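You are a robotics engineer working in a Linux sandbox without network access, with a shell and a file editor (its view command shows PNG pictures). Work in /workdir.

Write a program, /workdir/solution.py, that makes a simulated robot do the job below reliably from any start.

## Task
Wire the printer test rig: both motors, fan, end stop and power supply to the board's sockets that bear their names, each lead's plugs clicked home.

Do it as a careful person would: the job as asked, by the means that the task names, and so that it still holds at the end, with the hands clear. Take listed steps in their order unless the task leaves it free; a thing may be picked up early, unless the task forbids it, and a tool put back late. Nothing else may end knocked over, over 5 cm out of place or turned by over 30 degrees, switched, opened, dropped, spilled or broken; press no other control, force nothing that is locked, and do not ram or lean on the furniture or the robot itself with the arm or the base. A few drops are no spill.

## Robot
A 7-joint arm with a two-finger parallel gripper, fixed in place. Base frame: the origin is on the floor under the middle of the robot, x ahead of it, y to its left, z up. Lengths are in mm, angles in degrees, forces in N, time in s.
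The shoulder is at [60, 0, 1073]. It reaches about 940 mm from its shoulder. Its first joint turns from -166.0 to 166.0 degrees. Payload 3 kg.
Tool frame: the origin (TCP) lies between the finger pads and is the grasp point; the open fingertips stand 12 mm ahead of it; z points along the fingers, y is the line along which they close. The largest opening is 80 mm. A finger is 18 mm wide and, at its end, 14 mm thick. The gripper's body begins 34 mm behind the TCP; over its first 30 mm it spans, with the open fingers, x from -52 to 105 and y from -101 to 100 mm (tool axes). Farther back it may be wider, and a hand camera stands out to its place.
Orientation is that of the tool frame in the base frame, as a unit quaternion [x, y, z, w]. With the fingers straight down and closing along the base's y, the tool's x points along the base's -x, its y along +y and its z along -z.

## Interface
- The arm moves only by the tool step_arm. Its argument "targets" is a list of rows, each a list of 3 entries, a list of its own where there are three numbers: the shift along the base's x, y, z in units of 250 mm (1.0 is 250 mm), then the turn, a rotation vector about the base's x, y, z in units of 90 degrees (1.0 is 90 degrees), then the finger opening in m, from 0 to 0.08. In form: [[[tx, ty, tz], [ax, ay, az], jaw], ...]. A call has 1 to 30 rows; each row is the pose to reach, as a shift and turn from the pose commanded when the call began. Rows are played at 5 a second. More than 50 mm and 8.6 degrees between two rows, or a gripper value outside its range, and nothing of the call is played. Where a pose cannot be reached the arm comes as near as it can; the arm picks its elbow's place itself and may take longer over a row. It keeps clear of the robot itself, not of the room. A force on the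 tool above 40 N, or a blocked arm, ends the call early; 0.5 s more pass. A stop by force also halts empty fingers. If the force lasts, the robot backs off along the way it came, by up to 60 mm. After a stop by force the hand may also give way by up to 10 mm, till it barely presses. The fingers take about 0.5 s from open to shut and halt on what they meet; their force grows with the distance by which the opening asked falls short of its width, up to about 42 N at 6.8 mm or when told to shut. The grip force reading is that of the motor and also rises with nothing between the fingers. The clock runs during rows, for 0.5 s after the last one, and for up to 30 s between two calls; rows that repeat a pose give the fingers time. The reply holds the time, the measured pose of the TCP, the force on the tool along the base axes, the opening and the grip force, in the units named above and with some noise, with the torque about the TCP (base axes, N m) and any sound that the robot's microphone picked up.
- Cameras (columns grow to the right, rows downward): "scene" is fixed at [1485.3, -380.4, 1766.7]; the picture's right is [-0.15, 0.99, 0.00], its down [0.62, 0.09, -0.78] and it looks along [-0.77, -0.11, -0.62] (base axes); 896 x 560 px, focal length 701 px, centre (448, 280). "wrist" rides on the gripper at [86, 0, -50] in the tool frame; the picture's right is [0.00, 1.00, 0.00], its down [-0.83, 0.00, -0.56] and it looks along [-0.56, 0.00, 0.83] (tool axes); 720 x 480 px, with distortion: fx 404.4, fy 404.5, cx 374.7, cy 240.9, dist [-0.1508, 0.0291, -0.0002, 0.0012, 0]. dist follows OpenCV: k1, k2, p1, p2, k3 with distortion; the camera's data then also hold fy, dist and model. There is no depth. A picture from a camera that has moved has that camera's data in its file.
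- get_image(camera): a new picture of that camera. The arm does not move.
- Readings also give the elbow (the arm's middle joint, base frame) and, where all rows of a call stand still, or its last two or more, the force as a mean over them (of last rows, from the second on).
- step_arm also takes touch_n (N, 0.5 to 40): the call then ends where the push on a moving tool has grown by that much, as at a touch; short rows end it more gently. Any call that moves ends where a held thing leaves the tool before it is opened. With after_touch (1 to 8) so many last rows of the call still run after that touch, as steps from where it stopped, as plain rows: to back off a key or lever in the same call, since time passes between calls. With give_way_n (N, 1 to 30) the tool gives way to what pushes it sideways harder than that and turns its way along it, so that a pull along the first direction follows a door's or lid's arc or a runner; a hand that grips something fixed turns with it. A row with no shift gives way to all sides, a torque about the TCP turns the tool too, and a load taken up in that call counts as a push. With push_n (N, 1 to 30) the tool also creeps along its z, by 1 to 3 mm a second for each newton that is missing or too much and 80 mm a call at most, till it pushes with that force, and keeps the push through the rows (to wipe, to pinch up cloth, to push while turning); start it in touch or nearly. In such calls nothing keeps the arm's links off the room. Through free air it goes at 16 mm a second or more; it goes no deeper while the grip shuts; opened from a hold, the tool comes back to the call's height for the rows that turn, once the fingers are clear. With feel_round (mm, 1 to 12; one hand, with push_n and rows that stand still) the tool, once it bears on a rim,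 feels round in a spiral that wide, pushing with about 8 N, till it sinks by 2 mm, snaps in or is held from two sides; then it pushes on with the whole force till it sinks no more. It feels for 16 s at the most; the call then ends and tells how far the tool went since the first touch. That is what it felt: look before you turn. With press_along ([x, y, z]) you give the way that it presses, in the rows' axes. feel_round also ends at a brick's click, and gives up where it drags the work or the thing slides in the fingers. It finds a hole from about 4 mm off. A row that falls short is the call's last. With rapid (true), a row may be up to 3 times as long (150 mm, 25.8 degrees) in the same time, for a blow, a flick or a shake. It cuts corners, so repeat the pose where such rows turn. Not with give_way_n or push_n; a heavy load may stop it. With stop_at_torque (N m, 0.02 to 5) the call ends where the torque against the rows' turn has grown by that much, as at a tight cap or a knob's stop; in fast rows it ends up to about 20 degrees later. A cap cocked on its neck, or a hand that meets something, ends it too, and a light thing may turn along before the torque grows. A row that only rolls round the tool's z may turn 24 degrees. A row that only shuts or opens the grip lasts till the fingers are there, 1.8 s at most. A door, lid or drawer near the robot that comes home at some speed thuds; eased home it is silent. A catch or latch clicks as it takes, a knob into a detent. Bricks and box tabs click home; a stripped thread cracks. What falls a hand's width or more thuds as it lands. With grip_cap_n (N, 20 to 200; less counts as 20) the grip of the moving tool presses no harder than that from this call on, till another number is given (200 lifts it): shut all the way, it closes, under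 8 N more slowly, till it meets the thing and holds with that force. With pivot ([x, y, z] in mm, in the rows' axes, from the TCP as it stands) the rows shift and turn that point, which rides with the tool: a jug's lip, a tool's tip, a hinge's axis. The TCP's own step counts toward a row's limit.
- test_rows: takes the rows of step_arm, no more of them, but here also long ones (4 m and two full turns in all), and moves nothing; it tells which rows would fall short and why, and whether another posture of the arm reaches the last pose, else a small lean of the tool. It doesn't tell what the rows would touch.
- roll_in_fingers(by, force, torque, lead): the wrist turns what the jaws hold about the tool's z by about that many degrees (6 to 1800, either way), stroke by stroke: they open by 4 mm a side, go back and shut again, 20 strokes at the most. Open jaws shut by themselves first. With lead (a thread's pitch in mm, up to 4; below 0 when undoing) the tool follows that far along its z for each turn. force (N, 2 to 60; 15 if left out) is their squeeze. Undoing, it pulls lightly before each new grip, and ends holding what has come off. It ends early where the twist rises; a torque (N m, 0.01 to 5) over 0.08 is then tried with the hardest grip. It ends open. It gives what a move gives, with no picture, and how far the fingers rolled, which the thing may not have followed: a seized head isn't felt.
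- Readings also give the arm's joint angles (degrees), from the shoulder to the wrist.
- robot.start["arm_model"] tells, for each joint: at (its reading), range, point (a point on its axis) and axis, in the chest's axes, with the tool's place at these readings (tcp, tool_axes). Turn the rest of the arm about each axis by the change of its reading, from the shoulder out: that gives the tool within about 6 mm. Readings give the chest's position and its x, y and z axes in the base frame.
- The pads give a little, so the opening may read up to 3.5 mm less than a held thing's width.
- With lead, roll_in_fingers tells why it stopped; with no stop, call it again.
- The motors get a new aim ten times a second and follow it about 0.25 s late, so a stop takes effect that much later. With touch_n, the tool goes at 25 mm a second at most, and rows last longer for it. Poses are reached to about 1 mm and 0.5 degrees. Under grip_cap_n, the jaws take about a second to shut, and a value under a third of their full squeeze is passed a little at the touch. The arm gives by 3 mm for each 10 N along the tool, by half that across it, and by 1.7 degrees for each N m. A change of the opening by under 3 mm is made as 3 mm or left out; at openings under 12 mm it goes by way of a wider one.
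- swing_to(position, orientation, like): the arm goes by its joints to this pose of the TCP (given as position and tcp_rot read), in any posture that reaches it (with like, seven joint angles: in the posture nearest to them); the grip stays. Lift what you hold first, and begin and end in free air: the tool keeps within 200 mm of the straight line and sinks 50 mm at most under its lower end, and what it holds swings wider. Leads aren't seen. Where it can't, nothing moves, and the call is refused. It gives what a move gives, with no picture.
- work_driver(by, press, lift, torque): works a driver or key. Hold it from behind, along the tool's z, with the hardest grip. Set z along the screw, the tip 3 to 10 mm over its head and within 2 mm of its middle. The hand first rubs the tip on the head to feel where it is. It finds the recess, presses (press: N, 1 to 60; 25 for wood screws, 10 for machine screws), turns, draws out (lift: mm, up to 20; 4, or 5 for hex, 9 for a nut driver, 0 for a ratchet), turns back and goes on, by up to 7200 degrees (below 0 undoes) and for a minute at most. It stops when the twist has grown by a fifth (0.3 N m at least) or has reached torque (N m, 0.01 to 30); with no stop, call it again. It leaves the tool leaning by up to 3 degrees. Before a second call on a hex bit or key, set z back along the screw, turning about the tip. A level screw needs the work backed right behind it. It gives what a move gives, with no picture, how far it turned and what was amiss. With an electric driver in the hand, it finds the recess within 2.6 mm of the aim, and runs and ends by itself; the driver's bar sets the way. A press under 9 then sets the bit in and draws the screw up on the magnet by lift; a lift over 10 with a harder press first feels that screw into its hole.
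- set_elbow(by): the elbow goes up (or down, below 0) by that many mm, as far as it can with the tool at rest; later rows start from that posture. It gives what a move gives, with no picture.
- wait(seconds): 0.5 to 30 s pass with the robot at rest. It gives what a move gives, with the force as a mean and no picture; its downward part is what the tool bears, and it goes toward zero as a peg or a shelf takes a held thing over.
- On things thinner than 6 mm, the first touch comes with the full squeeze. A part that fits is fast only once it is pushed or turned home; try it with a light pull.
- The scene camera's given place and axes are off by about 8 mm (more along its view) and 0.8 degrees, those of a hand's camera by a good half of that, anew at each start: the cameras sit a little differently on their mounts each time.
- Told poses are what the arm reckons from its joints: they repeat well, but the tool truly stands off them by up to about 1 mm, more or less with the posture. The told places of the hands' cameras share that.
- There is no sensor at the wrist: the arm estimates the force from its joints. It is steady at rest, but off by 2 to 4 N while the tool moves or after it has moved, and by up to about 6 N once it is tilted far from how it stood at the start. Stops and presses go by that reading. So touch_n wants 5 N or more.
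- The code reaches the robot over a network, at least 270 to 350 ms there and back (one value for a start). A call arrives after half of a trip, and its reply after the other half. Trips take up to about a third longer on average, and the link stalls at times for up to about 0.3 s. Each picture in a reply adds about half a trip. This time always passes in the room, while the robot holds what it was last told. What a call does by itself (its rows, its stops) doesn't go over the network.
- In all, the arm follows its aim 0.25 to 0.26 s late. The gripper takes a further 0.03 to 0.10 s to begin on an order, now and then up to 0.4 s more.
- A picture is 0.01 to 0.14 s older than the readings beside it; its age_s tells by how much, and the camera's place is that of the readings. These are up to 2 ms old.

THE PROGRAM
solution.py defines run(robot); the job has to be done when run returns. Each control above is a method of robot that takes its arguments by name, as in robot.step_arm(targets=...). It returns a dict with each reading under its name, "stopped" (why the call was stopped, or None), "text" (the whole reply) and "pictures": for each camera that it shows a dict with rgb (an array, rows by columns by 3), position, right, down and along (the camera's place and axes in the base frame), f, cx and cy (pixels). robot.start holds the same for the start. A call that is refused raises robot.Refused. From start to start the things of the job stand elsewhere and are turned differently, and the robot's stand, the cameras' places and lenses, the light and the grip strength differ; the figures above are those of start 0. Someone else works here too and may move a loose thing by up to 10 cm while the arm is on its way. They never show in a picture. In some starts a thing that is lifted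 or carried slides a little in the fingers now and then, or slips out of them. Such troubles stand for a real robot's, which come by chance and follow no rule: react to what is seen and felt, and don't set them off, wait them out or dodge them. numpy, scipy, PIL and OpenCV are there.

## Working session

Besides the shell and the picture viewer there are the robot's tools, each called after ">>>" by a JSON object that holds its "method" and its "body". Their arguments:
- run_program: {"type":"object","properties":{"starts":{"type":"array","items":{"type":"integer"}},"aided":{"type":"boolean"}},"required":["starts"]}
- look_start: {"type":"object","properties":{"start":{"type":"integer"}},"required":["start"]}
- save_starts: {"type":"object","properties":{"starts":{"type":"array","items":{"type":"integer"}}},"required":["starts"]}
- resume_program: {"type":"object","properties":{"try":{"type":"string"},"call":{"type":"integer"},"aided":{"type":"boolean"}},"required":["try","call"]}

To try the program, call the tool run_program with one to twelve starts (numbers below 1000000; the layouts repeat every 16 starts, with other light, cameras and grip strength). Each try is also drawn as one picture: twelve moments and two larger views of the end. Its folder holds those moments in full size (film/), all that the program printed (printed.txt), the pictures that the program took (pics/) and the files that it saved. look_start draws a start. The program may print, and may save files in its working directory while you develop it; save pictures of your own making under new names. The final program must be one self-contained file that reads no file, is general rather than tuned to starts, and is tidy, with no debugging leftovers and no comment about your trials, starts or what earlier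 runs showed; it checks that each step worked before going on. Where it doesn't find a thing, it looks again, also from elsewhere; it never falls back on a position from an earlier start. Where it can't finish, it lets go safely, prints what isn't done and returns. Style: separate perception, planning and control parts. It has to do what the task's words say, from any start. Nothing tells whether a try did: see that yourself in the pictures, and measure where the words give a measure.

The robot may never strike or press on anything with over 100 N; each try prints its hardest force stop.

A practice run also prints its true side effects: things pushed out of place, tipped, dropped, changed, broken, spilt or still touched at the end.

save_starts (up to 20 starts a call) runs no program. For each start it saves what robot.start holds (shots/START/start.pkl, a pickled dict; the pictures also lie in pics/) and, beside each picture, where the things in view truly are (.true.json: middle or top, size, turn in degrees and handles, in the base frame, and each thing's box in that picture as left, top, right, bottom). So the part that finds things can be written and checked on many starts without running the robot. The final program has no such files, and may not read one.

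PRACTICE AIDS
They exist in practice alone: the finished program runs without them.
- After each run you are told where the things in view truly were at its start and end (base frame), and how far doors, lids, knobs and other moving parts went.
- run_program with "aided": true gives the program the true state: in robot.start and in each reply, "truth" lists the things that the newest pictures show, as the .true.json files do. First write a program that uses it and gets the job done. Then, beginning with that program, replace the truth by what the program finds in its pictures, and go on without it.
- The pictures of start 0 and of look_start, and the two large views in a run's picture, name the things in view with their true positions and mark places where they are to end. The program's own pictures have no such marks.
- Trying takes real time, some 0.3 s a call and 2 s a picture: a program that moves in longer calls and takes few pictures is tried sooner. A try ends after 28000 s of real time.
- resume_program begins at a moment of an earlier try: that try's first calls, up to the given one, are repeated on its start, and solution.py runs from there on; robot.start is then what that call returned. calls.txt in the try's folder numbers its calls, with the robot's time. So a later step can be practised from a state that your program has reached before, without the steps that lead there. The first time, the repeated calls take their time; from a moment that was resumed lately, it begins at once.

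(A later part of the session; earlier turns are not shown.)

```bash
cd /workdir; sed -n 272,350p src/e_job.py; cat src/d_ctrl.py
```

```text
    def pinch_cord(self):
        """Takes a loose lead by its cord, where neither plug can be gripped; gives the length that will hang down."""
        arm, lead = self.arm, self.lead
        place = self.places.get(lead, self.search[0])
        views = self.look(place) + self.look(place, yaw=65)
        block = box(-130, 130, -130, 130, 1.5, 160) + np.multiply(place, [1, 1, 0])
        points = {other: lead_points(views, other, block) for other in LEADS}
        ends = [plug(PLUG_RELIEF.mean(0)) for plug in find_plugs(views[:3], lead, self.plan.plugged)]
        pose = self.plan.pinch(cord_stretches(points[lead]), np.concatenate(list(points.values())), ends, self.missed)
        if not pose:
            raise Setback('the cord can not be pinched where it lies')
        self.travel(pose + pose.R[:, 2] * -40, ABOVE_CORDS, jaw=PINCH_OPENING)
        self.missed.append(pose)
        self.reach(pose)
        self.shut()
        if not arm.pinches:
            raise Setback('the fingers missed the cord')
        return -HANGING[2] - min([norm(pose.p - end) for end in ends] + [100])

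    def lay_out(self, length):
        """Lifts a lead by its pinched cord, of which that length hangs down, and lays it along the free bench."""
        plan, start = self.plan, self.arm.aim
        spot = np.array([0, self.free_lane(), 0])
        up, over = (plan.level(Pose(R, [*p[:2], ABOVE_CORDS + length])) for R, p in ((start.R, start.p), (DOWN, spot)))
        self.move(plan.eased(start + Z * 60), mm=5, touch_n=14)
        self.move(up, over, mm=30, rest=5)
        arc = [spot + [0.6 * length * np.sin(a), a * 15, 20 + length * np.cos(a)] for a in np.linspace(0, np.pi / 2, 14)]
        self.move(*(plan.level(Pose(DOWN, p)) for p in arc), mm=20)
        self.places[self.lead] = spot + X * 40
        self.release(30, rise=25)
        self.shake_off()

    def free_lane(self):
        """How far to the left the lead can be put down: in its own place, but well clear of the rig."""
        lane = self.lanes.get(self.lead, LANE)
        return np.copysign(np.clip(abs(lane), LANE, 420), lane)

    def reach(self, pose):
        """Feels its way to the pose; tells whether it got there, or nearly."""
        near = pose + pose.R[:, 2] * -3
        poses = self.plan.between(self.arm.aim, near, 5) + self.plan.between(near, pose, 1.1)
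        return self.arm.follow(poses, touch_n=8) or norm(self.arm.pose.p - pose.p) < 4.5

    def shut(self):
        """Shuts the fingers; if they run up on something, a little higher."""
        if not self.arm.follow([], jaw=0, rest=1, grip_cap_n=GRIP):
            self.arm.follow([self.arm.aim + Z], rest=2)

    def take(self, pose, width, held):
        """Shuts the fingers on a plug of that width, which is to be so held with the hand at that pose."""
        arm = self.arm
        if not self.reach(pose):
            raise Setback('something is in the way of the fingers')
        self.shut()
        if not arm.grips or abs(arm.width - width + 0.5) > 1.5:
            raise Setback('the fingers did not close squarely on the plug')
        self.held = arm.pose.inv @ pose @ held

    def release(self, spare=4.5, then=None, rise=90):
        """Lets go and draws the hand out along its fingers; then it rises, with that opening."""
        arm = self.arm
        arm.follow([Pose(arm.aim.R, arm.pose.p)])
        arm.follow([], jaw=max(arm.width, 11) + spare, rest=1)
        self.held = None
        if arm.aim.p[2] < ABOVE_CORDS:
            self.go(arm.aim + arm.aim.R[:, 2] * -25, mm=12)
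            self.go(self.plan.eased(arm.aim + Z * rise), mm=30, jaw=then)

    def grip_seated(self, socket, *angles):
        """Takes hold of the plug in that socket, at one of those stand angles if there is room for it."""
        plan = self.plan
        plan.plugged.discard(socket)
        holds = [(home, upright(angle)) for angle in (*angles, plan.plug_angle(socket))
                 for home in plan.insertions(upright(angle), socket)]
        openings = [opening for opening in (32, 26) if holds and plan.clearance(holds[0][0](hand_points(opening))) > 0]
        plan.plugged.add(socket)
        if not holds:
            raise Setback('the plug can not be reached in its socket')


# ======================================================================================================
# Control
# ======================================================================================================

class Arm:
    """Moves the hand through poses that are given in the working frame."""

    def __init__(self, robot):
        self.robot = robot
        self.reply = robot.start
        self.frame = Pose()
        self.jaw = min(80.0, self.reply['width'])
        self.aim = self.pose
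        self.sounds = Counter()
        self.hitch = None                       # why the last move ended early

    @property
    def pose(self):
        told = Pose(Rotation.from_quat(self.reply['tcp_rot']).as_matrix(), self.reply['position'])
        return self.frame.inv @ told

    @property
    def width(self):
        return self.reply['width']

    @property
    def grips(self):
        return self.width > 8 and self.width - self.jaw > 0.5 and self.reply['grip_force'] > 5

    @property
    def pinches(self):
        """Whether the shut fingers hold something as thin as a cord."""
        return self.jaw == 0 and 1.2 < self.width <= 8

    @property
    def force(self):
        return self.frame.R.T @ np.asarray(self.reply.get('mean force', self.reply['ft_force']), float)

    def work_in(self, frame):
        self.aim = frame.inv @ self.frame @ self.aim
        self.frame = frame

    def row(self, pose):
        shift = self.frame.R @ (pose.p - self.aim.p) / 250
        swing = self.frame.R @ turn_vector(pose.R @ self.aim.R.T) / 90
        return [shift.tolist(), swing.tolist(), self.jaw / 1000]

    def note(self, reply):
        """Takes in the reply to a move; tells whether the move came to its end."""
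        self.reply = reply
        self.sounds.update(re.findall('snap|pop', str(reply.get('heard', ''))))
        self.hitch = reply['stopped'] or ('a pose is out of reach' if 'out of reach' in reply['text'] else None)
        if self.hitch:
            self.aim = self.pose
        return not self.hitch

    def follow(self, poses, jaw=None, rest=0, **options):
        """Plays the poses as rows; tells whether they were all reached without a stop."""
        if jaw is not None:
            self.jaw = float(np.clip(jaw, 0, 80))
        poses = list(poses) or [self.aim]
        poses += poses[-1:] * rest
        while poses:
            n = 1
            while n < min(30, len(poses)) and norm(turn_vector(poses[n].R @ self.aim.R.T)) < 165:
                n += 1
            try:
                reply = self.robot.step_arm(targets=[self.row(pose) for pose in poses[:n]], **options)
            except self.robot.Refused as refusal:
                self.hitch = str(refusal)
                return False
            if not self.note(reply):
                return False
            self.aim, poses = poses[n - 1], poses[n:]
        return True

    def change_posture(self, joints):
        """Keeps the hand's pose and takes the posture that is nearest to those joint angles, if there is a way."""
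        try:
            self.note(self.robot.swing_to(position=list(self.reply['position']), orientation=list(self.reply['tcp_rot']),
                                          like=[float(angle) for angle in joints]))
        except self.robot.Refused:
            pass
        self.aim = self.pose

    def picture(self, camera='wrist'):
        return self.robot.get_image(camera=camera)['pictures'][camera]
```

```bash
cd /workdir; cat src/b2_plugs.py
```

```text
# ---- loose plugs

Sighting = namedtuple('Sighting', 'pose score')

LOOKALIKES = {colour: [PARTS[n] for n, s in SOCKETS.items() if s.colour == colour] for colour in ('red', 'yellow', 'white')}
LOOKALIKES['red'] += [PARTS['switch board']]
LOOKALIKES['white'] += [PARTS[n] for n in ('supply', 'left motor', 'right motor', 'heat sinks')] + LABELS
LOOKALIKES['green'] = [PARTS['board']] + [PARTS[n] + [[39, -2, 0], [2, 2, 2]] for n in ('left motor', 'right motor')]
LOOKALIKES['blue'] = []


def first_hit(origin, rays, blocks):
    """How far each ray goes till it meets one of the boxes."""
    hit = np.full(len(rays), np.inf)
    for block in blocks:
        t = (block[:, None] - origin) / np.where(rays == 0, 1e-9, rays)
        near, far = t.min(0).max(1), t.max(0).min(1)
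        hit = np.minimum(hit, np.where((near < far) & (near > 0), near, np.inf))
    return hit


def ends_on_lookalike(origin, rays, colour):
    """Which rays end on a part of the rig that has a lead's colour."""
    alike = first_hit(origin, rays, [block + [[-1], [1]] for block in LOOKALIKES[colour]])
    return np.isfinite(alike) & (alike <= first_hit(origin, rays, PARTS.values()))


def halves(pixels):
    """The middles of a patch's two halves, for two plugs that lie side by side."""
    spread = pixels - pixels.mean(0)
    side = spread @ np.linalg.eigh(spread.T @ spread)[1][:, 1] > 0
    return [pixels[side].mean(0), pixels[~side].mean(0)]


def blobs(view, colour, height=20, blocks=()):
    """Rays to the patches of that colour, outside the blocks, that have a plug's size at that height; cords are too thin."""
    ahead = view.pose.R[:, 2]
    scale = view.scale(view.pose.p + ahead * (view.pose.p[2] - height) / max(0.4, -ahead[2]))
    disc = cv2.getStructuringElement(cv2.MORPH_ELLIPSE, (int(3.3 * scale) * 2 + 1,) * 2)
    mask = cv2.morphologyEx(np.uint8(view.colour(colour) * view.free > 0.5), cv2.MORPH_CLOSE, np.ones((3, 3), np.uint8))
    for block in blocks:
        if view.shows(corners(block), -150).all():
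            cv2.fillConvexPoly(mask, cv2.convexHull(np.int32(view.project(corners(block)))), 0)
    count, labels = cv2.connectedComponents(cv2.morphologyEx(mask, cv2.MORPH_OPEN, disc))
    middles = []
    for label in range(1, count):
        pixels = np.argwhere(labels == label)[:, ::-1]
        area = len(pixels) / scale ** 2
        if 50 < area < 1800:
            middles.append(pixels.mean(0))
        if 600 < area < 1800:
            middles += halves(pixels)
    return view.rays(middles) if middles else np.zeros((0, 3))


def plug_places(views, colour):
    """Places above the bench where two views agree on a plug-sized patch of that colour."""
    rays = [np.r_[blobs(view, colour), blobs(view, colour, blocks=LOOKALIKES[colour])] for view in views]
    found = []
    for i, j in itertools.combinations(range(len(views)), 2):
        a, b = views[i].pose.p, views[j].pose.p
        for u, v in itertools.product(rays[i], rays[j]):
            s, t = np.linalg.lstsq(np.c_[u, -v], b - a, rcond=None)[0]
            place, gap = (a + s * u + b + t * v) / 2, norm(a + s * u - b - t * v)
            inside = any(box_distance(place, block) < 2.5 for block in LOOKALIKES[colour] + [PARTS['board']])
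            if gap < 5 and min(s, t) > 60 and not inside and any(box_distance(place, block) < 0 for block in WORK_AREA):
                found.append((gap - norm(a - b) / 50, place))
    places = []
    for _, place in sorted(found, key=lambda f: f[0]):
        if all(norm(place - other) > 8 for other in places) and colour_fill(views, colour, place) > 0.6:
            places.append(place)
    return places


def outline_distance(pixels, points):
    """About how far each pixel lies outside the convex outline of the points."""
    hull = points[cv2.convexHull(np.float32(points), returnPoints=False)[:, 0]]
    edges = np.roll(hull, -1, 0) - hull
    normals = edges[:, ::-1] * [1, -1] / (norm(edges, axis=1, keepdims=True) + 1e-9)
    return (normals @ pixels.T - (hull * normals).sum(1)[:, None]).max(0)


class PlugModel:
    """A plug as it shows, in convex pieces with rounded edges: body, nose, black strain relief and the cord's beginning."""

    def __init__(self, lead):
        square = np.array([[1, 1], [1, -1], [-1, -1], [-1, 1]] * 2)
        ring = np.array([(turn(Z, angle) @ X)[:2] for angle in range(0, 360, 45)])
        w, t = np.array(lead.nose) * [0.46, 0.5] + [0.16, 0.1]
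        pieces = [[(square * [7.5, 5.0], -0.5), (square * [7.5, 5.0], -19.4)],
                  [(square[:4] * [w, t], -2), (square[:4] * [w, t], 5.95), (square * [w - 0.95, t - 0.95], 6.9)],
                  [(ring * 3.56, -19.7), (ring * 2.48, -25.7)],
                  [(square * 0.8, -26.6), (square * 0.8, -32)]]
        self.cores = np.array([[(x, y, z) for outline, z in piece for x, y in outline] for piece in pieces])
        self.radii = np.array([0.35, 0.0, 0.0, 0.9])
        self.colour = lead.colour


class Patch:
    """The part of a view round a place, short of the places beside it, for comparing with a plug's outline."""

    def __init__(self, view, place, model, mm, beside):
        self.view, self.model, self.scale = view, model, view.scale(place)
        self.soft = max(1.2, mm * self.scale)
        steps = np.arange(-27, 27.1, mm) * self.scale
        pixels = np.stack(np.meshgrid(steps, steps), -1).reshape(-1, 2)
        middle = view.project(place)
        self.pixels = pixels[norm(pixels, axis=1) < 27.1 * self.scale] + middle
        rays, origin = view.rays(self.pixels), view.pose.p
        usable = first_hit(origin, rays, PARTS.values()) > norm(place - origin) - 6
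        usable &= ~ends_on_lookalike(origin, rays, model.colour)
        for other in map(view.project, beside):
            if norm(other - middle) > 15 * self.scale:
                usable &= norm(self.pixels - other, axis=1) > norm(self.pixels - middle, axis=1)
        self.weight = view.read(view.free, self.pixels) * usable
        self.colour, self.black = (view.read(view.colour(name), self.pixels) for name in (model.colour, 'black'))

    def draw(self, pose, grow=0.0):
        """Where the lead's colour and the black should show."""
        outlines = self.view.project(pose(self.model.cores))
        body, nose, relief, cord = (ramp(outline_distance(self.pixels, points) - (r + grow) * self.scale, self.soft, -self.soft)
                                    for points, r in zip(outlines, self.model.radii))
        solid = np.maximum(body, nose)
        if pose.R[:, 2] @ (pose.p - self.view.pose.p) > 0:
            return np.maximum(solid * (1 - relief), cord), relief * (1 - cord)
        return np.maximum(solid, cord * (1 - relief)), relief * (1 - solid)

    def misses(self, pose):
        colour, black = self.draw(pose)
        return np.r_[(colour - self.colour) * self.weight, 0.7 * black * (1 - self.black) * self.weight]

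    def agreement(self, pose):
        """The share of the plug that is in sight, and how well its outline fits there (1 at best)."""
        inner, wide = self.draw(pose, -0.5)[0], sum(self.draw(pose, 3.0))
        ring = np.clip(wide - sum(self.draw(pose, 0.7)), 0, 1) * self.weight
        seen = inner * self.weight
        return seen.sum() / (inner.sum() + 1), seen @ self.colour / (seen.sum() + 1) - ring @ self.colour / (ring.sum() + 1)


def plug_turns():
    """A coarse spread of the ways that a plug can be turned."""
    for dip, count in ((-30, 12), (0, 18), (25, 16), (50, 12), (75, 6)):
        for yaw, roll in itertools.product(np.arange(count) * 360 / count, (90, 45, 0, -45)):
            yield turn(Z, yaw) @ turn(Y, 90 + dip) @ turn(Z, roll)


PLUG_TURNS = list(plug_turns())


def settle(patches, pose, rounds):
    """The pose near that one whose outline fits the patches best, and what is left of the misfit."""
    middle = pose(PLUG_MIDDLE)

    def moved(six):
        R = turn(six[3:], 5) @ pose.R
        return Pose(R, middle + six[:3] - R @ PLUG_MIDDLE)

    def misses(six):
        trial = moved(six)
        sunk = min(0.0, trial(corners(PLUG_BODY))[:, 2].min() + 0.5)
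        return np.concatenate([patch.misses(trial) for patch in patches] + [[sunk], six * 0.03])

    six, miss = np.zeros(6), misses(np.zeros(6))
    for _ in range(rounds):
        slope = np.array([(misses(six + step) - miss) / 0.15 for step in np.eye(6) * 0.15])
        step = np.linalg.solve(slope @ slope.T + 0.3 * np.eye(6), -slope @ miss)
        tries = [(misses(six + step * k), six + step * k) for k in (2.0, 1.0, 0.4)]
        better, there = min(tries, key=lambda t: t[0] @ t[0])
        if better @ better > miss @ miss - 0.02:
            break
        miss, six = better, there
    return moved(six), miss @ miss


def refine_plug(views, lead, pose, beside):
    """A plug's pose from the views that show it, starting at that pose."""
    model, middle = PlugModel(lead), pose(PLUG_MIDDLE)
    patches = [Patch(view, middle, model, 0.6, beside) for view in views if view.shows(middle)]
    pose, _ = settle(patches, pose, 8)
    fits = [fit for share, fit in (patch.agreement(pose) for patch in patches) if share > 0.5]
    return Sighting(pose, (np.mean(fits) + min(fits)) / 2 if len(fits) > 1 else 0.0)


def fit_plug(views, lead, place, beside):
    """The plug at about that place, whichever way it is turned."""
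    model = PlugModel(lead)
    patches = [Patch(view, place, model, 1.3, beside) for view in views if view.shows(place)]
    poses = [Pose(R, place - R @ (PLUG_MIDDLE + Z)) for R in PLUG_TURNS]
    costs = [sum(norm(patch.misses(pose)) ** 2 for patch in patches) for pose in poses]
    starts = []
    for k in np.argsort(costs):
        if all(norm(poses[k].R[:, 2] - s.R[:, 2]) > 0.6 or abs(poses[k].R[:, 0] @ s.R[:, 0]) < 0.8 for s in starts):
            starts.append(poses[k])
            if len(starts) == 6:
                break
    pose, _ = min((settle(patches, start, 8) for start in starts), key=lambda fit: fit[1])
    return refine_plug(views, lead, pose, beside)


def find_plugs(views, lead, taken=()):
    """The loose plugs of that lead that the views show; those in the sockets named are left out."""
    known, places = [seated(name)([0, 0, z]) for name in taken for z in (-10, -18)], plug_places(views, lead.colour)[:10]
    sightings, found = [], []
    for place in places:
        if all(norm(place - other) > 14 for other in known + [s.pose(PLUG_MIDDLE) for s in sightings if s.score > 0.8]):
            sightings.append(fit_plug(views, lead, place, places))
    for sighting in sorted(sightings, key=lambda s: -s.score):
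        middle = sighting.pose(PLUG_MIDDLE)
        new = all(norm(middle - other) > 12 for other in known)
        if new and sighting.score > 0.66 and box_distance(middle, PARTS['board']) > 3.5:
            found.append(sighting.pose)
            known.append(middle)
    return found[:2]


def colour_fill(views, colour, place):
    """How much of that colour the views show round a place."""
    ball = place + corners(box(-2.5, 2.5, -2.5, 2.5, -2.5, 2.5))
    return np.mean([view.sample(view.colour(colour), ball).mean() for view in views
                    if view.sample(view.free, place[None])[0] > 0.5] or [0])


def find_hanging(view, lead, expected):
    """Where the plug hangs that is expected at about that place and just that height, or None."""
    rays = blobs(view, lead.colour, expected[2])
    places = view.pose.p + rays * (expected[2] - view.pose.p[2]) / rays[:, 2:]
    near = [place for place in places if norm(place - expected) < 100]
    return min(near, key=lambda place: norm(place - expected), default=None)


def lead_points(views, lead, block):
    """The points in a block that the views, or all but one in six of them, show in the lead's colour."""
    points = np.stack(np.meshgrid(*(np.arange(lo, hi, 2.0) for lo, hi in block.T)), -1).reshape(-1, 3)
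    spare = np.full(len(points), len(views) // 6)
    for view in views:
        spare -= view.sample(cv2.dilate(view.colour(lead.colour), np.ones((2, 2))) * view.free, points) < 0.6
        points, spare = points[spare >= 0], spare[spare >= 0]
    for view in views:
        spare -= ends_on_lookalike(view.pose.p, points - view.pose.p, lead.colour)
    return points[(spare >= 0) & np.all([box_distance(points, part) > 1 for part in PARTS.values()], 0)]


def leads_near(views, plug):
    """Points of cords and other plugs round a plug."""
    middle = plug(PLUG_MIDDLE)
    views = [view for view in views if view.sample(view.free, middle[None])[0] > 0.5]
    block = box(-40, 40, -40, 40, max(2 - middle[2], -14), 12) + middle
    points = np.concatenate([lead_points(views, lead, block) for lead in LEADS])
    points = points[box_distance(plug.inv(points), box(-8, 8, -5.5, 5.5, -34, 7)) > 3.5]
    for view in views:
        own = view.project(plug(corners(box(-8, 8, -5.5, 5.5, -20, 7))))
        points = points[outline_distance(view.project(points), own) > view.scale(middle)]
    return points


def free_strand(views, lead, plug):
    """How far the cord of a plug on the bench runs till it goes under another lead, and where; or 0 and None."""
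    step, tail = 0.7, plug([0, 0, -33])
    view = min(views, key=lambda view: norm(view.project(plug([0, 0, -70])) - view.centre))
    x, y = np.meshgrid(*[np.arange(-150, 150, step)] * 2)
    points = np.stack([x + tail[0], y + tail[1], np.full_like(x, 2.5)], -1)
    shown = {other: view.sample(view.colour(other.colour) * view.free, points) > 0.5 for other in LEADS}
    own, others = shown.pop(lead), np.any(list(shown.values()), 0)

    def gap(mask):
        return cv2.distanceTransform(np.uint8(~mask), cv2.DIST_L2, 3) * step

    _, labels, stats, _ = cv2.connectedComponentsWithStats(np.uint8(own))
    thick = np.isin(labels, labels[gap(~own) > 4])
    cord = own & ~thick & (stats[labels, cv2.CC_STAT_AREA] * step ** 2 > 25)
    strand = cord & (labels == labels.flat[np.argmin(np.where(cord, np.hypot(x, y), np.inf))])
    under = strand & (gap(others) < 2.5) & (gap(cord & ~strand) < 14) & (gap(thick) > 12)
    return (strand.sum() * step ** 2 / CORD_THICKNESS, points[under].mean(0)) if under.any() else (0.0, None)


def cord_stretches(points):
    """The middles and directions of the thin, straight stretches among a lead's points."""
    found = []
    for point in points[np.unique(np.round(points / 6), axis=0, return_index=True)[1]]:
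        near = points[norm(points - point, axis=1) < 11]
        if len(near) > 8:
            spread, axes = np.linalg.eigh(np.cov(near.T))
            if spread[1] < 2.4 ** 2 and spread[2] > 4.2 ** 2:
                found.append((near.mean(0), axes[:, 2]))
    return found


def socket_state(views, lead, socket):
    """What the views show of a socket: 'filled' with a plug of the lead, 'empty', or 'hidden'."""
    body = seated(socket)(skin(box(-5, 5, -3, 3, -17, -6), 3))
    views = [view for view in views if view.shows(body).all() and view.sample(view.free, body).min() > 0.5]
    if sum(find_mouth(view, socket, Pose(), 2) is not None for view in views) > 1:
        return 'empty'
    fills = [view.sample(view.colour(lead.colour), body).mean() for view in views]
    return 'filled' if len(views) > 1 and np.median(fills) > 0.45 else 'hidden'


def askew(views, lead, socket):
    """How far the back of the plug in that socket stands off the socket's axis."""
    plug = refine_plug(views, lead, seated(socket), []).pose
    return norm((plug(Z * PLUG_BODY[0, 2]) - SOCKETS[socket].top)[:2])
```

```bash
cd /workdir; cat src/b3_held.py; cat dev/hook.py; cat dev/x17.py; cat dev/mk.sh; cat dev/t62.py dev/t63.py
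```

```text
# ---- a plug between the pads

def slipped(held, x, y, z, degrees):
    """A held plug after a shift and a turn about its middle."""
    R = turn(Y, degrees)
    middle = held(PLUG_MIDDLE)
    return Pose(R, middle + [x, y, z] - R @ middle) @ held


def can_be_held(held):
    return pad_patch(held)[1] > 3 and -130 < stand_angle(held) < 130


Outline = namedtuple('Outline', 'points normals radii worth any_colour')


class HeldPlug:
    """Fits a plug's outline to the edges in a view of the hand; a state is a slip from the expected pose."""

    def __init__(self, view, lead, expected, width, doubt):
        self.view, self.model, self.expected, self.width = view, PlugModel(lead), expected, width
        self.doubt = np.array([doubt[0], 2, doubt[0], doubt[1]])
        self.slopes = {}
        for sigma in (1.6, 0.8):
            soft = cv2.GaussianBlur(np.sqrt(view.rgb + 8), (0, 0), sigma)
            self.slopes[sigma] = [cv2.Sobel(soft, cv2.CV_32F, *order) * sigma / 8 for order in ((1, 0), (0, 1))]
        hue = cv2.GaussianBlur(view.rgb + 6, (0, 0), 0.8)
        hue /= hue.sum(2, keepdims=True)
        own = np.median(view.sample(hue, view.tool(expected(skin(box(-4, 4, -1, 1, -14, -6), 2)))), 0)
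        self.alike = np.float32(ramp(norm(hue - own, axis=2), 0.04 + 0.5 * norm(own - 1 / 3), 0.015 + 0.2 * norm(own - 1 / 3)))

    def edge_strength(self, sigma, pixels, outline):
        """How clearly the plug ends at those pixels; the last but one axis runs along the outline."""
        right, down = (self.view.read(slope, pixels) for slope in self.slopes[sigma])
        inside = np.maximum(self.view.read(self.alike, pixels - 2.5 * sigma * outline.normals), outline.any_colour)
        return norm(right * outline.normals[:, :1] + down * outline.normals[:, 1:], axis=-1) * (0.25 + 0.75 * inside)

    def outline(self, held):
        """The edges of the silhouette and of the body's nearest face: tool-frame points, outward in the picture."""
        view = self.view
        pieces = list(held(self.model.cores[:3]))
        towards = held.R[:, :2].T @ (CAMERA_AT - held.p) * abs(held.R[1, 1::-1])
        side = np.argmax(abs(towards))
        pieces.append(pieces[0][self.model.cores[0][:, side] * towards[side] > 0])
        radii = self.model.radii[[0, 1, 2, 0]]
        shapes, scale = [view.project(view.tool(piece)) for piece in pieces], view.scale(view.tool(held.p))
        rows = []
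        for k, (piece, shape) in enumerate(zip(pieces, shapes)):
            order = cv2.convexHull(np.float32(shape), returnPoints=False)[:, 0]
            for i, j in zip(order, np.roll(order, -1)):
                edge = shape[j] - shape[i]
                if norm(edge) < 3 or (k == 3 and abs(edge[1]) > abs(edge[0])):
                    continue
                count = int(norm(edge) / 3) + 1
                along = (np.arange(count)[:, None] + 0.5) / count
                normal = edge[::-1] * [1, -1] / norm(edge)
                pixels = shape[i] + along * edge + normal * radii[k] * scale
                bare = pixels[:, 1] < view.size[1] - 6
                for m in {0, 1, 2} - {k} if k < 3 else ():
                    bare &= outline_distance(pixels, shapes[m]) > (radii[m] + 0.5) * scale
                rows += [(*point, *normal, radii[k], k) for point in (piece[i] + along * (piece[j] - piece[i]))[bare]]
        points, normals, radii, piece = np.split(np.array(rows), [3, 5, 6], axis=1)
        middle, half = held(PLUG_MIDDLE)[1], self.width / 2 - radii[:, 0]
        pinched = (piece[:, 0] == 0) & (abs(normals[:, 0]) > 0.7) & (abs(points[:, 0]) < 10) & (points[:, 2] < 12.5)
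        points[pinched, 1] = np.clip(points[:, 1], middle - half, middle + half)[pinched]
        return Outline(points, normals, radii, np.where(pinched, 0.3, 1.0), (piece[:, 0] == 2) | (normals[:, 1] > 0.7))

    def shown(self, points, outline):
        local = self.view.pose.inv(self.view.tool(points))
        return self.view.pixels_of(local) + outline.normals * outline.radii * self.view.focal[0] / local[..., 2:]

    def unlikeliness(self, states):
        return np.log1p(((states / self.doubt) ** 2).sum(-1))

    def search(self):
        """The best states on a coarse grid, one for each of three ranges of the angle."""
        view = self.view
        shifts = np.stack(np.meshgrid(np.arange(-8, 8.1, 1.0), (-1, 0, 1), np.arange(-8.25, 8.3, 0.75)), -1).reshape(-1, 1, 3)
        inside = np.concatenate([skin(box(-5, 5, -3, 3, -17, -3), 5), skin(box(-1, 1, -1, 1, 1, 5), 2)])
        best = []
        for degrees in np.arange(-35, 36, 5):
            held = slipped(self.expected, 0, 0, 0, degrees)
            outline = self.outline(held)
            strength = self.edge_strength(1.6, self.shown(outline.points + shifts, outline), outline)
            states = np.c_[shifts[:, 0], np.full(len(shifts), degrees)]
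            score = np.average(strength / (strength + 0.35), 1, outline.worth) - 0.012 * self.unlikeliness(states)
            score += 0.25 * view.sample(self.alike, view.tool(held(inside) + shifts)).mean(1)
            best.append((score.max(), *states[np.argmax(score)]))
        return [np.array(max(best[k:k + 5])[1:]) for k in (0, 5, 10)]

    def refine(self, state):
        """The state near that one whose outline lies on edges, and the share that does, less where its colour goes on."""
        for reach in (5, 4, 3, 2):
            steps = np.arange(-reach, reach + 0.01, 0.2)[:, None]
            held = slipped(self.expected, *state)
            outline = self.outline(held)
            pixels = self.shown(outline.points, outline)
            strength = self.edge_strength(0.8, pixels + steps[:, None] * outline.normals, outline)
            peak = np.argmax(strength * (1 - 0.25 * (steps / reach) ** 2), 0)
            height = strength[peak, np.arange(len(peak))]
            weight = outline.worth * (abs(steps[peak, 0]) < reach - 0.1) * height / (height + 0.3)
            edges, own = pixels + steps[peak] * outline.normals, held.inv(outline.points)

            def misses(s):
                off = ((self.shown(slipped(self.expected, *s)(own), outline) - edges) * outline.normals).sum(1)
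                return np.r_[off * weight, s / self.doubt * 0.5]

            fit = least_squares(misses, state, loss='soft_l1', f_scale=0.3, xtol=1e-3)
            state = fit.x
        share = np.average((abs(fit.fun[:-4]) < 0.7 * weight) & (height > 0.15), weights=outline.worth)
        beyond = self.view.read(self.alike, edges + 7 * outline.normals)
        return state, share - 0.25 * np.average(beyond, weights=1e-6 + (outline.worth > 0.5) * (outline.normals[:, 1] < 0.5))


def find_held(view, lead, expected, width, doubt):
    """The pose of the plug in the tool frame, which may be off the expected one by about doubt (mm, degrees)."""
    plug = HeldPlug(view, lead, expected, width, doubt)
    fits = [plug.refine(state) for state in [np.zeros(4)] + plug.search()]
    fits = [fit for fit in fits if can_be_held(slipped(expected, *fit[0]))] + [(np.zeros(4), 0.3)]
    state, score = max(fits, key=lambda fit: fit[1] - 0.04 * plug.unlikeliness(fit[0]))
    return Sighting(slipped(expected, *state), score)


# ---------------- development hook
import pickle,time,traceback
np.set_printoptions(precision=1,suppress=True,linewidth=220)
DBG={}; LOG=[]; G={}; CL=None
def _truth(col=''):
    out=[]; F=G['job'].arm.frame
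    for t in G.get('truth') or []:
        if t['name'].endswith('plug') and t['name'].startswith(col):
            y=np.radians(t['yaw']); ti=np.radians(t['tilt']); a=np.array([np.sin(y)*np.sin(ti),-np.cos(y)*np.sin(ti),-np.cos(ti)])
            out.append((F.inv(np.array(t['centre'])+[0,0,.3])-F.R.T@a*.5,F.R.T@a,t))
    return out
def _now(): return f"[{G['n']}|{G['job'].arm.reply['time_s']:.0f}]"
class _R:
    def __init__(s,r): s.r=r; s.start=r.start
    def __getattr__(s,k):
        f=getattr(s.r,k)
        if k=='Refused': return f
        def g(**kw):
            try: r=f(**kw)
            except s.r.Refused as e: print('   REFUSED',k,str(e)[:200]); raise
            G['n']+=1
            if k=='get_image':
                G['truth']=r.get('truth'); j=G.get('job'); p=dict(r['pictures'][kw['camera']])
                p['rgb']=cv2.imencode('.png',p['rgb'])[1]
                LOG.append(dict(pic=p,cam=kw['camera'],n=G['n'],step=G.get('step'),truth=G['truth'],tool=(j.arm.pose.R,j.arm.pose.p),width=j.arm.width,frame=(j.arm.frame.R,j.arm.frame.p),mount=(j.mount.R,j.mount.p),gains=j.gains,plugged=set(j.plan.plugged)))
            elif k in('step_arm','swing_to','set_elbow'):
                a=G['job'].arm; P=a.frame.inv(r['position']); st=r['stopped'] or ('SHORT' if 'out of reach' in r['text'] else None); h=r.get('heard')
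                print(G['n'],G.get('step'),round(r['time_s'],1),len(kw['targets']) if k=='step_arm' else (k,np.round(kw.get('like',0))),kw.get('touch_n',''),P,hand_angles(a.frame.R.T@Rotation.from_quat(r['tcp_rot']).as_matrix()),'F',a.frame.R.T@np.array(r.get('mean force',r['ft_force'])),r['width'],r['grip_force'],np.round(r['joint angles']),'|',re.sub(r'(?m)^(time_s|position|tcp_rot|ft_force|moment|width|grip_force|joint angles|elbow|chest \w+|mean force|joints allow[^:]*):.*$','',r['text']).replace('\n',' ').strip()[:300],file=CL,flush=True)
                if st or (h and 'snap' not in str(h)) or G.get('push') and 'mean force' in r:
                    print(f"     [{G['n']}]",P,'F',a.frame.R.T@np.array(r.get('mean force',r['ft_force'])),'w',r['width'],r['grip_force'],(st or '')[:70],h or '')
            return r
        return g
def _wrap(cls,name,after=None):
    f=getattr(cls,name) if cls else globals()[name]
    def g(*a,**k):
        old=G.get('step')
        if cls is Job and name!='measure':
            G['step']=name+' '+a[0].lead.colour+' '+' '.join(x for x in a[1:] if isinstance(x,str)); print(_now(),G['step'])
        try: r=f(*a,**k)
        finally: G['step']=old
        if after: after(r,*a,**k)
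        return r
    if cls: setattr(cls,name,g)
    else: globals()[name]=g
def _P(p): return (p.R,p.p)
def _plugs(r,views,lead,*a):
    r=[Sighting(p,G['sc'].get(id(p),0)) for p in r]
    LOG[-1].setdefault('plugs',[]).extend((lead.colour,_P(s.pose),s.score) for s in r)
    for s in r:
        m=s.pose(PLUG_MIDDLE); t=min(_truth(lead.colour),key=lambda t:norm(t[0]-m),default=None)
        print(f"   #{len(LOG)-1} plug",m,'dir',round(heading(s.pose.R[:,2])),'dip',round(-np.degrees(np.arcsin(s.pose.R[2,2]))),'roll',round(np.degrees(np.arctan2(abs(s.pose.R[2,0]),abs(s.pose.R[2,1])))),f'sc {s.score:.2f}',*(('err',m-t[0],round(np.degrees(np.arccos(min(1,t[1]@s.pose.R[:,2]))))) if t else ()))
    if not r: print(f"   #{len(LOG)-1} none; truth",[t[0] for t in _truth(lead.colour)])
def _beta(tool,t,held):
    out=[]
    for a in (t[1],t[1]*[-1,-1,1]):
        a=tool.R.T@a; a=a*np.sign(a@[.7,0,.7]); out.append(round(np.degrees(np.arctan2(a[0],a[2]))))
    return out
def _held(r,view,lead,exp,width,doubt): G['fits'].append((exp,r))
def _grasp(g,pl,plug,mates,others,*a):
    print('   grasp',*((hand_angles(g.pose.R),g.pose.p,'open',round(g.opening),'w',g.width,'cost',round(g.cost,1),'others',len(others)) if g else (None,)))
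def _walls(r,*a):
    if (G.get('step') or '').startswith('stand'): print('   wall',r and (r.wall.point.round().tolist(),round(hand_angles(r.turns[0])[1]),float(round(r.depth,1)),r.last)); G['sw']=[]
_sa=Swing.step_at
def _sa2(s,p):
    k=_sa(s,p); a=G['job'].arm; G.setdefault('sw',[]).append(f"{k}/{p.p[1]-a.aim.p[1]:.0f}/{a.force[1]:.0f}/{a.reply['grip_force']:.0f}"); return k
Swing.step_at=_sa2
_me=Job.measure
def _me2(j,*a):
    if G.get('sw'): print('   swing',*G.pop('sw'))
    G['fits']=[]; v=_me(j,*a); m=j.held(PLUG_MIDDLE); LOG[-1]['tool']=_P(v.tool); ex,sc,d=G['fits'][0][0],[f[1].score for f in G['fits'] if f[1].pose is j.held][0],a[0]
    LOG[-1]['held']=(j.lead.colour,_P(ex),_P(j.held),d,sc); t=min(_truth(j.lead.colour),key=lambda t:norm(t[0]-v.tool.p),default=None)
    print(f"   #{len(LOG)-1} held",m[::2],round(stand_angle(j.held)),'sc',*[f'{f[1].score:.2f}'+(f'@{stand_angle(f[1].pose):.0f}' if len(G['fits'])>1 else '') for f in G['fits']],f'w {j.arm.width:.0f} exp',ex(PLUG_MIDDLE)[::2],round(stand_angle(ex)),*(('true',v.tool.inv(t[0])[::2],_beta(v.tool,t,j.held)) if t else ()))
    return v
Job.measure=_me2
_tr=Job.travel
def _tr2(j,*a,**k):
    _tr(j,*a,**k)
    if k.get('rest')==5 and HANG:
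        v=j.view(); print(f"   #{len(LOG)-1} hanging",[t[0]-j.arm.pose.p for t in _truth(j.lead.colour) if norm(t[0]-j.arm.pose.p)>30],hand_angles(j.arm.pose.R))
_wrap(None,'free_strand',lambda r,*a: r[1] is None or print('   crossing',round(r[0]),r[1])); _wrap(Planner,'pinch',lambda r,p,s,l,e,m: print('   pinch',len(s),len(l),r and (r.p,hand_angles(r.R))))
G['sc']={}; _wrap(None,'fit_plug',lambda r,*a:G['sc'].__setitem__(id(r.pose),r.score))
_wrap(None,'find_hanging',lambda r,v,l,e: print(f'   #{len(LOG)-1} hanging',r if r is None else r-e))
_cp=Arm.change_posture
def _cp2(a,j): o=np.round(a.reply['joint angles']); _cp(a,j); print('   posture',o,'->',np.round(a.reply['joint angles']))
Arm.change_posture=_cp2
_init=Job.__init__
def _i(s,r): G['job']=s; _init(s,r)
Job.__init__=_i
for _n in ('pick','stand_up','insert','put_down','unplug','check','shed','pinch_cord','lay_out','draw_clear'):
    if hasattr(Job,_n): _wrap(Job,_n)
_wrap(Job,'find_rig',lambda r,j:print('   rig',j.arm.frame.p,round(heading(j.arm.frame.R[:,0]),2),'mount',j.mount.p,np.round(turn_vector(j.mount.R),2).tolist(),np.round(j.gains,2).tolist()))
_wrap(None,'socket_state',lambda r,v,l,s: r=='filled' or print('   state',s,r)); _wrap(None,'find_plugs',_plugs); _wrap(None,'find_held',_held); _wrap(Planner,'grasp',_grasp); _wrap(Planner,'swing',_walls)
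def _take(r,j,*a): print('   took w',j.arm.width,'f',j.arm.reply['grip_force'],'off',j.arm.pose.p-a[0].p)
_wrap(None,'find_mouth',lambda r,v,n,*a: print('   mouth',None if r is None else r-SOCKETS[n].top) if (G.get('step') or '').startswith('insert') else None)
_fm=Job.feel_mouth; _sd=Job.set_down; _pu=Job.push
def _sd2(j,h): _sd(j,h); G.setdefault('zs',[]).append(round(float(j.arm.pose.p[2]-h.p[2]),1))
def _fm2(j,h):
    G['zs']=[]; r=_fm(j,h); print('   probes',G['zs'],'->',None if r is None else r.p[:2]-h.p[:2],'hand',hand_angles(h.R)); return r
def _pu2(j,h):
    G['push']=0; G['zs']=[]; out=[]; n=j.arm.note
    def n2(r): x=n(r); out.append(f"{(j.arm.pose@j.held)(Z*7)[2]-(h@j.held)(Z*7)[2]:.1f}/{j.arm.force[2]:.0f}"); return x
    j.arm.note=n2
    try: r=_pu(j,h)
    finally: del j.arm.note
    print('   push',*out,r,'grip',j.arm.reply['grip_force']); return r
Job.feel_mouth=_fm2; Job.set_down=_sd2; Job.push=_pu2
_t=Job.take
def _t2(j,*a):
    try: _t(j,*a)
    finally: _take(0,j,*a)
Job.take=_t2
_lg=Job.let_go
class Enough(Exception): pass
def _lg2(j):
    G['setbacks']=G.get('setbacks',0)+1
    if G['setbacks']>MAXSET: raise Enough()
    _lg(j)
Job.let_go=_lg2; MAXSET=25
_run=run
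def run(robot):
    global CL
    G['n']=0; t=time.process_time(); CL=open('calls.log','w')
    try: _run(_R(robot))
    except Exception: traceback.print_exc(limit=-2)
    finally:
        _R(robot).get_image(camera='scene')
        pickle.dump(LOG,open('log.pkl','wb')); print('cpu',round(time.process_time()-t),'\n'+' '*DOTS+'.')
DOTS=4000
def resumed(robot,run,idx,colour):
    robot.start.setdefault('pictures',{})['wrist']=robot.r.get_image(camera='wrist')['pictures']['wrist']
    if 'arm_model' not in robot.start: robot.start['arm_model']=pickle.load(open('/workdir/shots/1/start.pkl','rb'))['arm_model']
    job=Job(robot); e=pickle.load(open(f'/workdir/runs/{run}/log.pkl','rb'))[idx]
    job.work_in(Pose(*e['frame'])); job.mount=Pose(*e['mount']); job.gains=e['gains']; job.plan.plugged=set(e['plugged'])
    job.lead=next(l for l in LEADS if l.colour==colour)
    if 'held' in e: job.held=Pose(*e['held'][2]); job.arm.jaw=0
    return job
def _run(robot):
    job=resumed(robot,'056_start141',60,'red'); job.arm.sounds['pop']=1; job.places[job.lead]=np.array([98,146,41.]); job.layings[job.lead]=1; job.layings[LEADS[1]]=1
    job.check(); print(job.loosened)
    job.wire(job.lead)
    job.find_rig=lambda: None
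    job.wire_all(); print([job.open_ends(l) for l in LEADS])
#!/bin/bash
cd /workdir; if [ "$1" = final ]; then cat src/*.py > solution.py; else cat src/*.py dev/hook.py $1 > solution.py; fi; python3 -c "exec(open('solution.py').read())" && wc -l solution.py
from lib import *
L=load('065.348'); vs=[vw(L[i]) for i in (88,89,90)]; c,P,s=L[90]['plugs'][1]; P=Pose(*P); lead=LEAD[c]; m=P(PLUG_MIDDLE)
model=PlugModel(lead)
for views in (vs,vs+[vw(L[91])]):
    patches=[Patch(v,m,model,1.3,[]) for v in views if v.shows(m)]
    for R in (P.R,P.R@turn(X,180),turn(Z,180)@P.R):
        p,mis=settle(patches,Pose(R,m-R@PLUG_MIDDLE),8); r=refine_plug(views,lead,p,[])
        print(len(views),round(mis,1),p(PLUG_MIDDLE),p.R[:,2],r.pose.R[:,2],round(r.score,2))
    poses=[Pose(R,m-R@(PLUG_MIDDLE+Z)) for R in PLUG_TURNS]; costs=[sum(norm(pa.misses(p))**2 for pa in patches) for p in poses]
    print([(round(costs[k]),poses[k].R[:,2].round(1).tolist()) for k in np.argsort(costs)[:12]])
print(plug_places(vs,'white'))
from lib import *
import re
for d in sorted(glob.glob('/workdir/runs/05[2-6]_*')+glob.glob('/workdir/runs/065_*')):
    try: L=pickle.load(open(d+'/log.pkl','rb'))
    except Exception: continue
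    txt=open(d+'/printed.txt').read(); out=[]
    for m in re.finditer(r'#(\d+) hanging (None|\[.*\])',txt):
        i=int(m[1]); e=L[i]; steps=re.findall(r'\[\d+\|\d+\] \w+ (\w+)',txt[:m.start()]); col=steps[-1]
        v=vw(e); F=Pose(*e['frame']); T=Pose(*e['tool']); exp=T.p+turn(Z,hand_angles(T.R)[0])@HANGING
        tr=[F.inv(t['centre']) for t in e['truth'] if t['name'].startswith(col) and t['name'].endswith('plug') and norm(F.inv(t['centre'])-T.p)>30]
        seen=find_hanging(v,LEAD[col],exp)
        if seen is None: out.append(f"{col[0]}None/{T.p[2]-tr[0][2] if tr else -1:.0f}"); continue
        scale=v.scale(seen); disc=cv2.getStructuringElement(cv2.MORPH_ELLIPSE,(int(3.3*scale)*2+1,)*2)
        mask=cv2.morphologyEx(np.uint8(v.colour(col)*v.free>0.5),cv2.MORPH_CLOSE,np.ones((3,3),np.uint8))
        n,lab=cv2.connectedComponents(cv2.morphologyEx(mask,cv2.MORPH_OPEN,disc)); q=v.project(seen).astype(int); l=lab[min(q[1],479),min(q[0],719)]
        out.append(f"{col[0]}{(lab==l).sum()/scale**2 if l else -1:.0f}/{T.p[2]-tr[0][2] if tr else -1:.0f}")
    print(d[-12:],*out)
```

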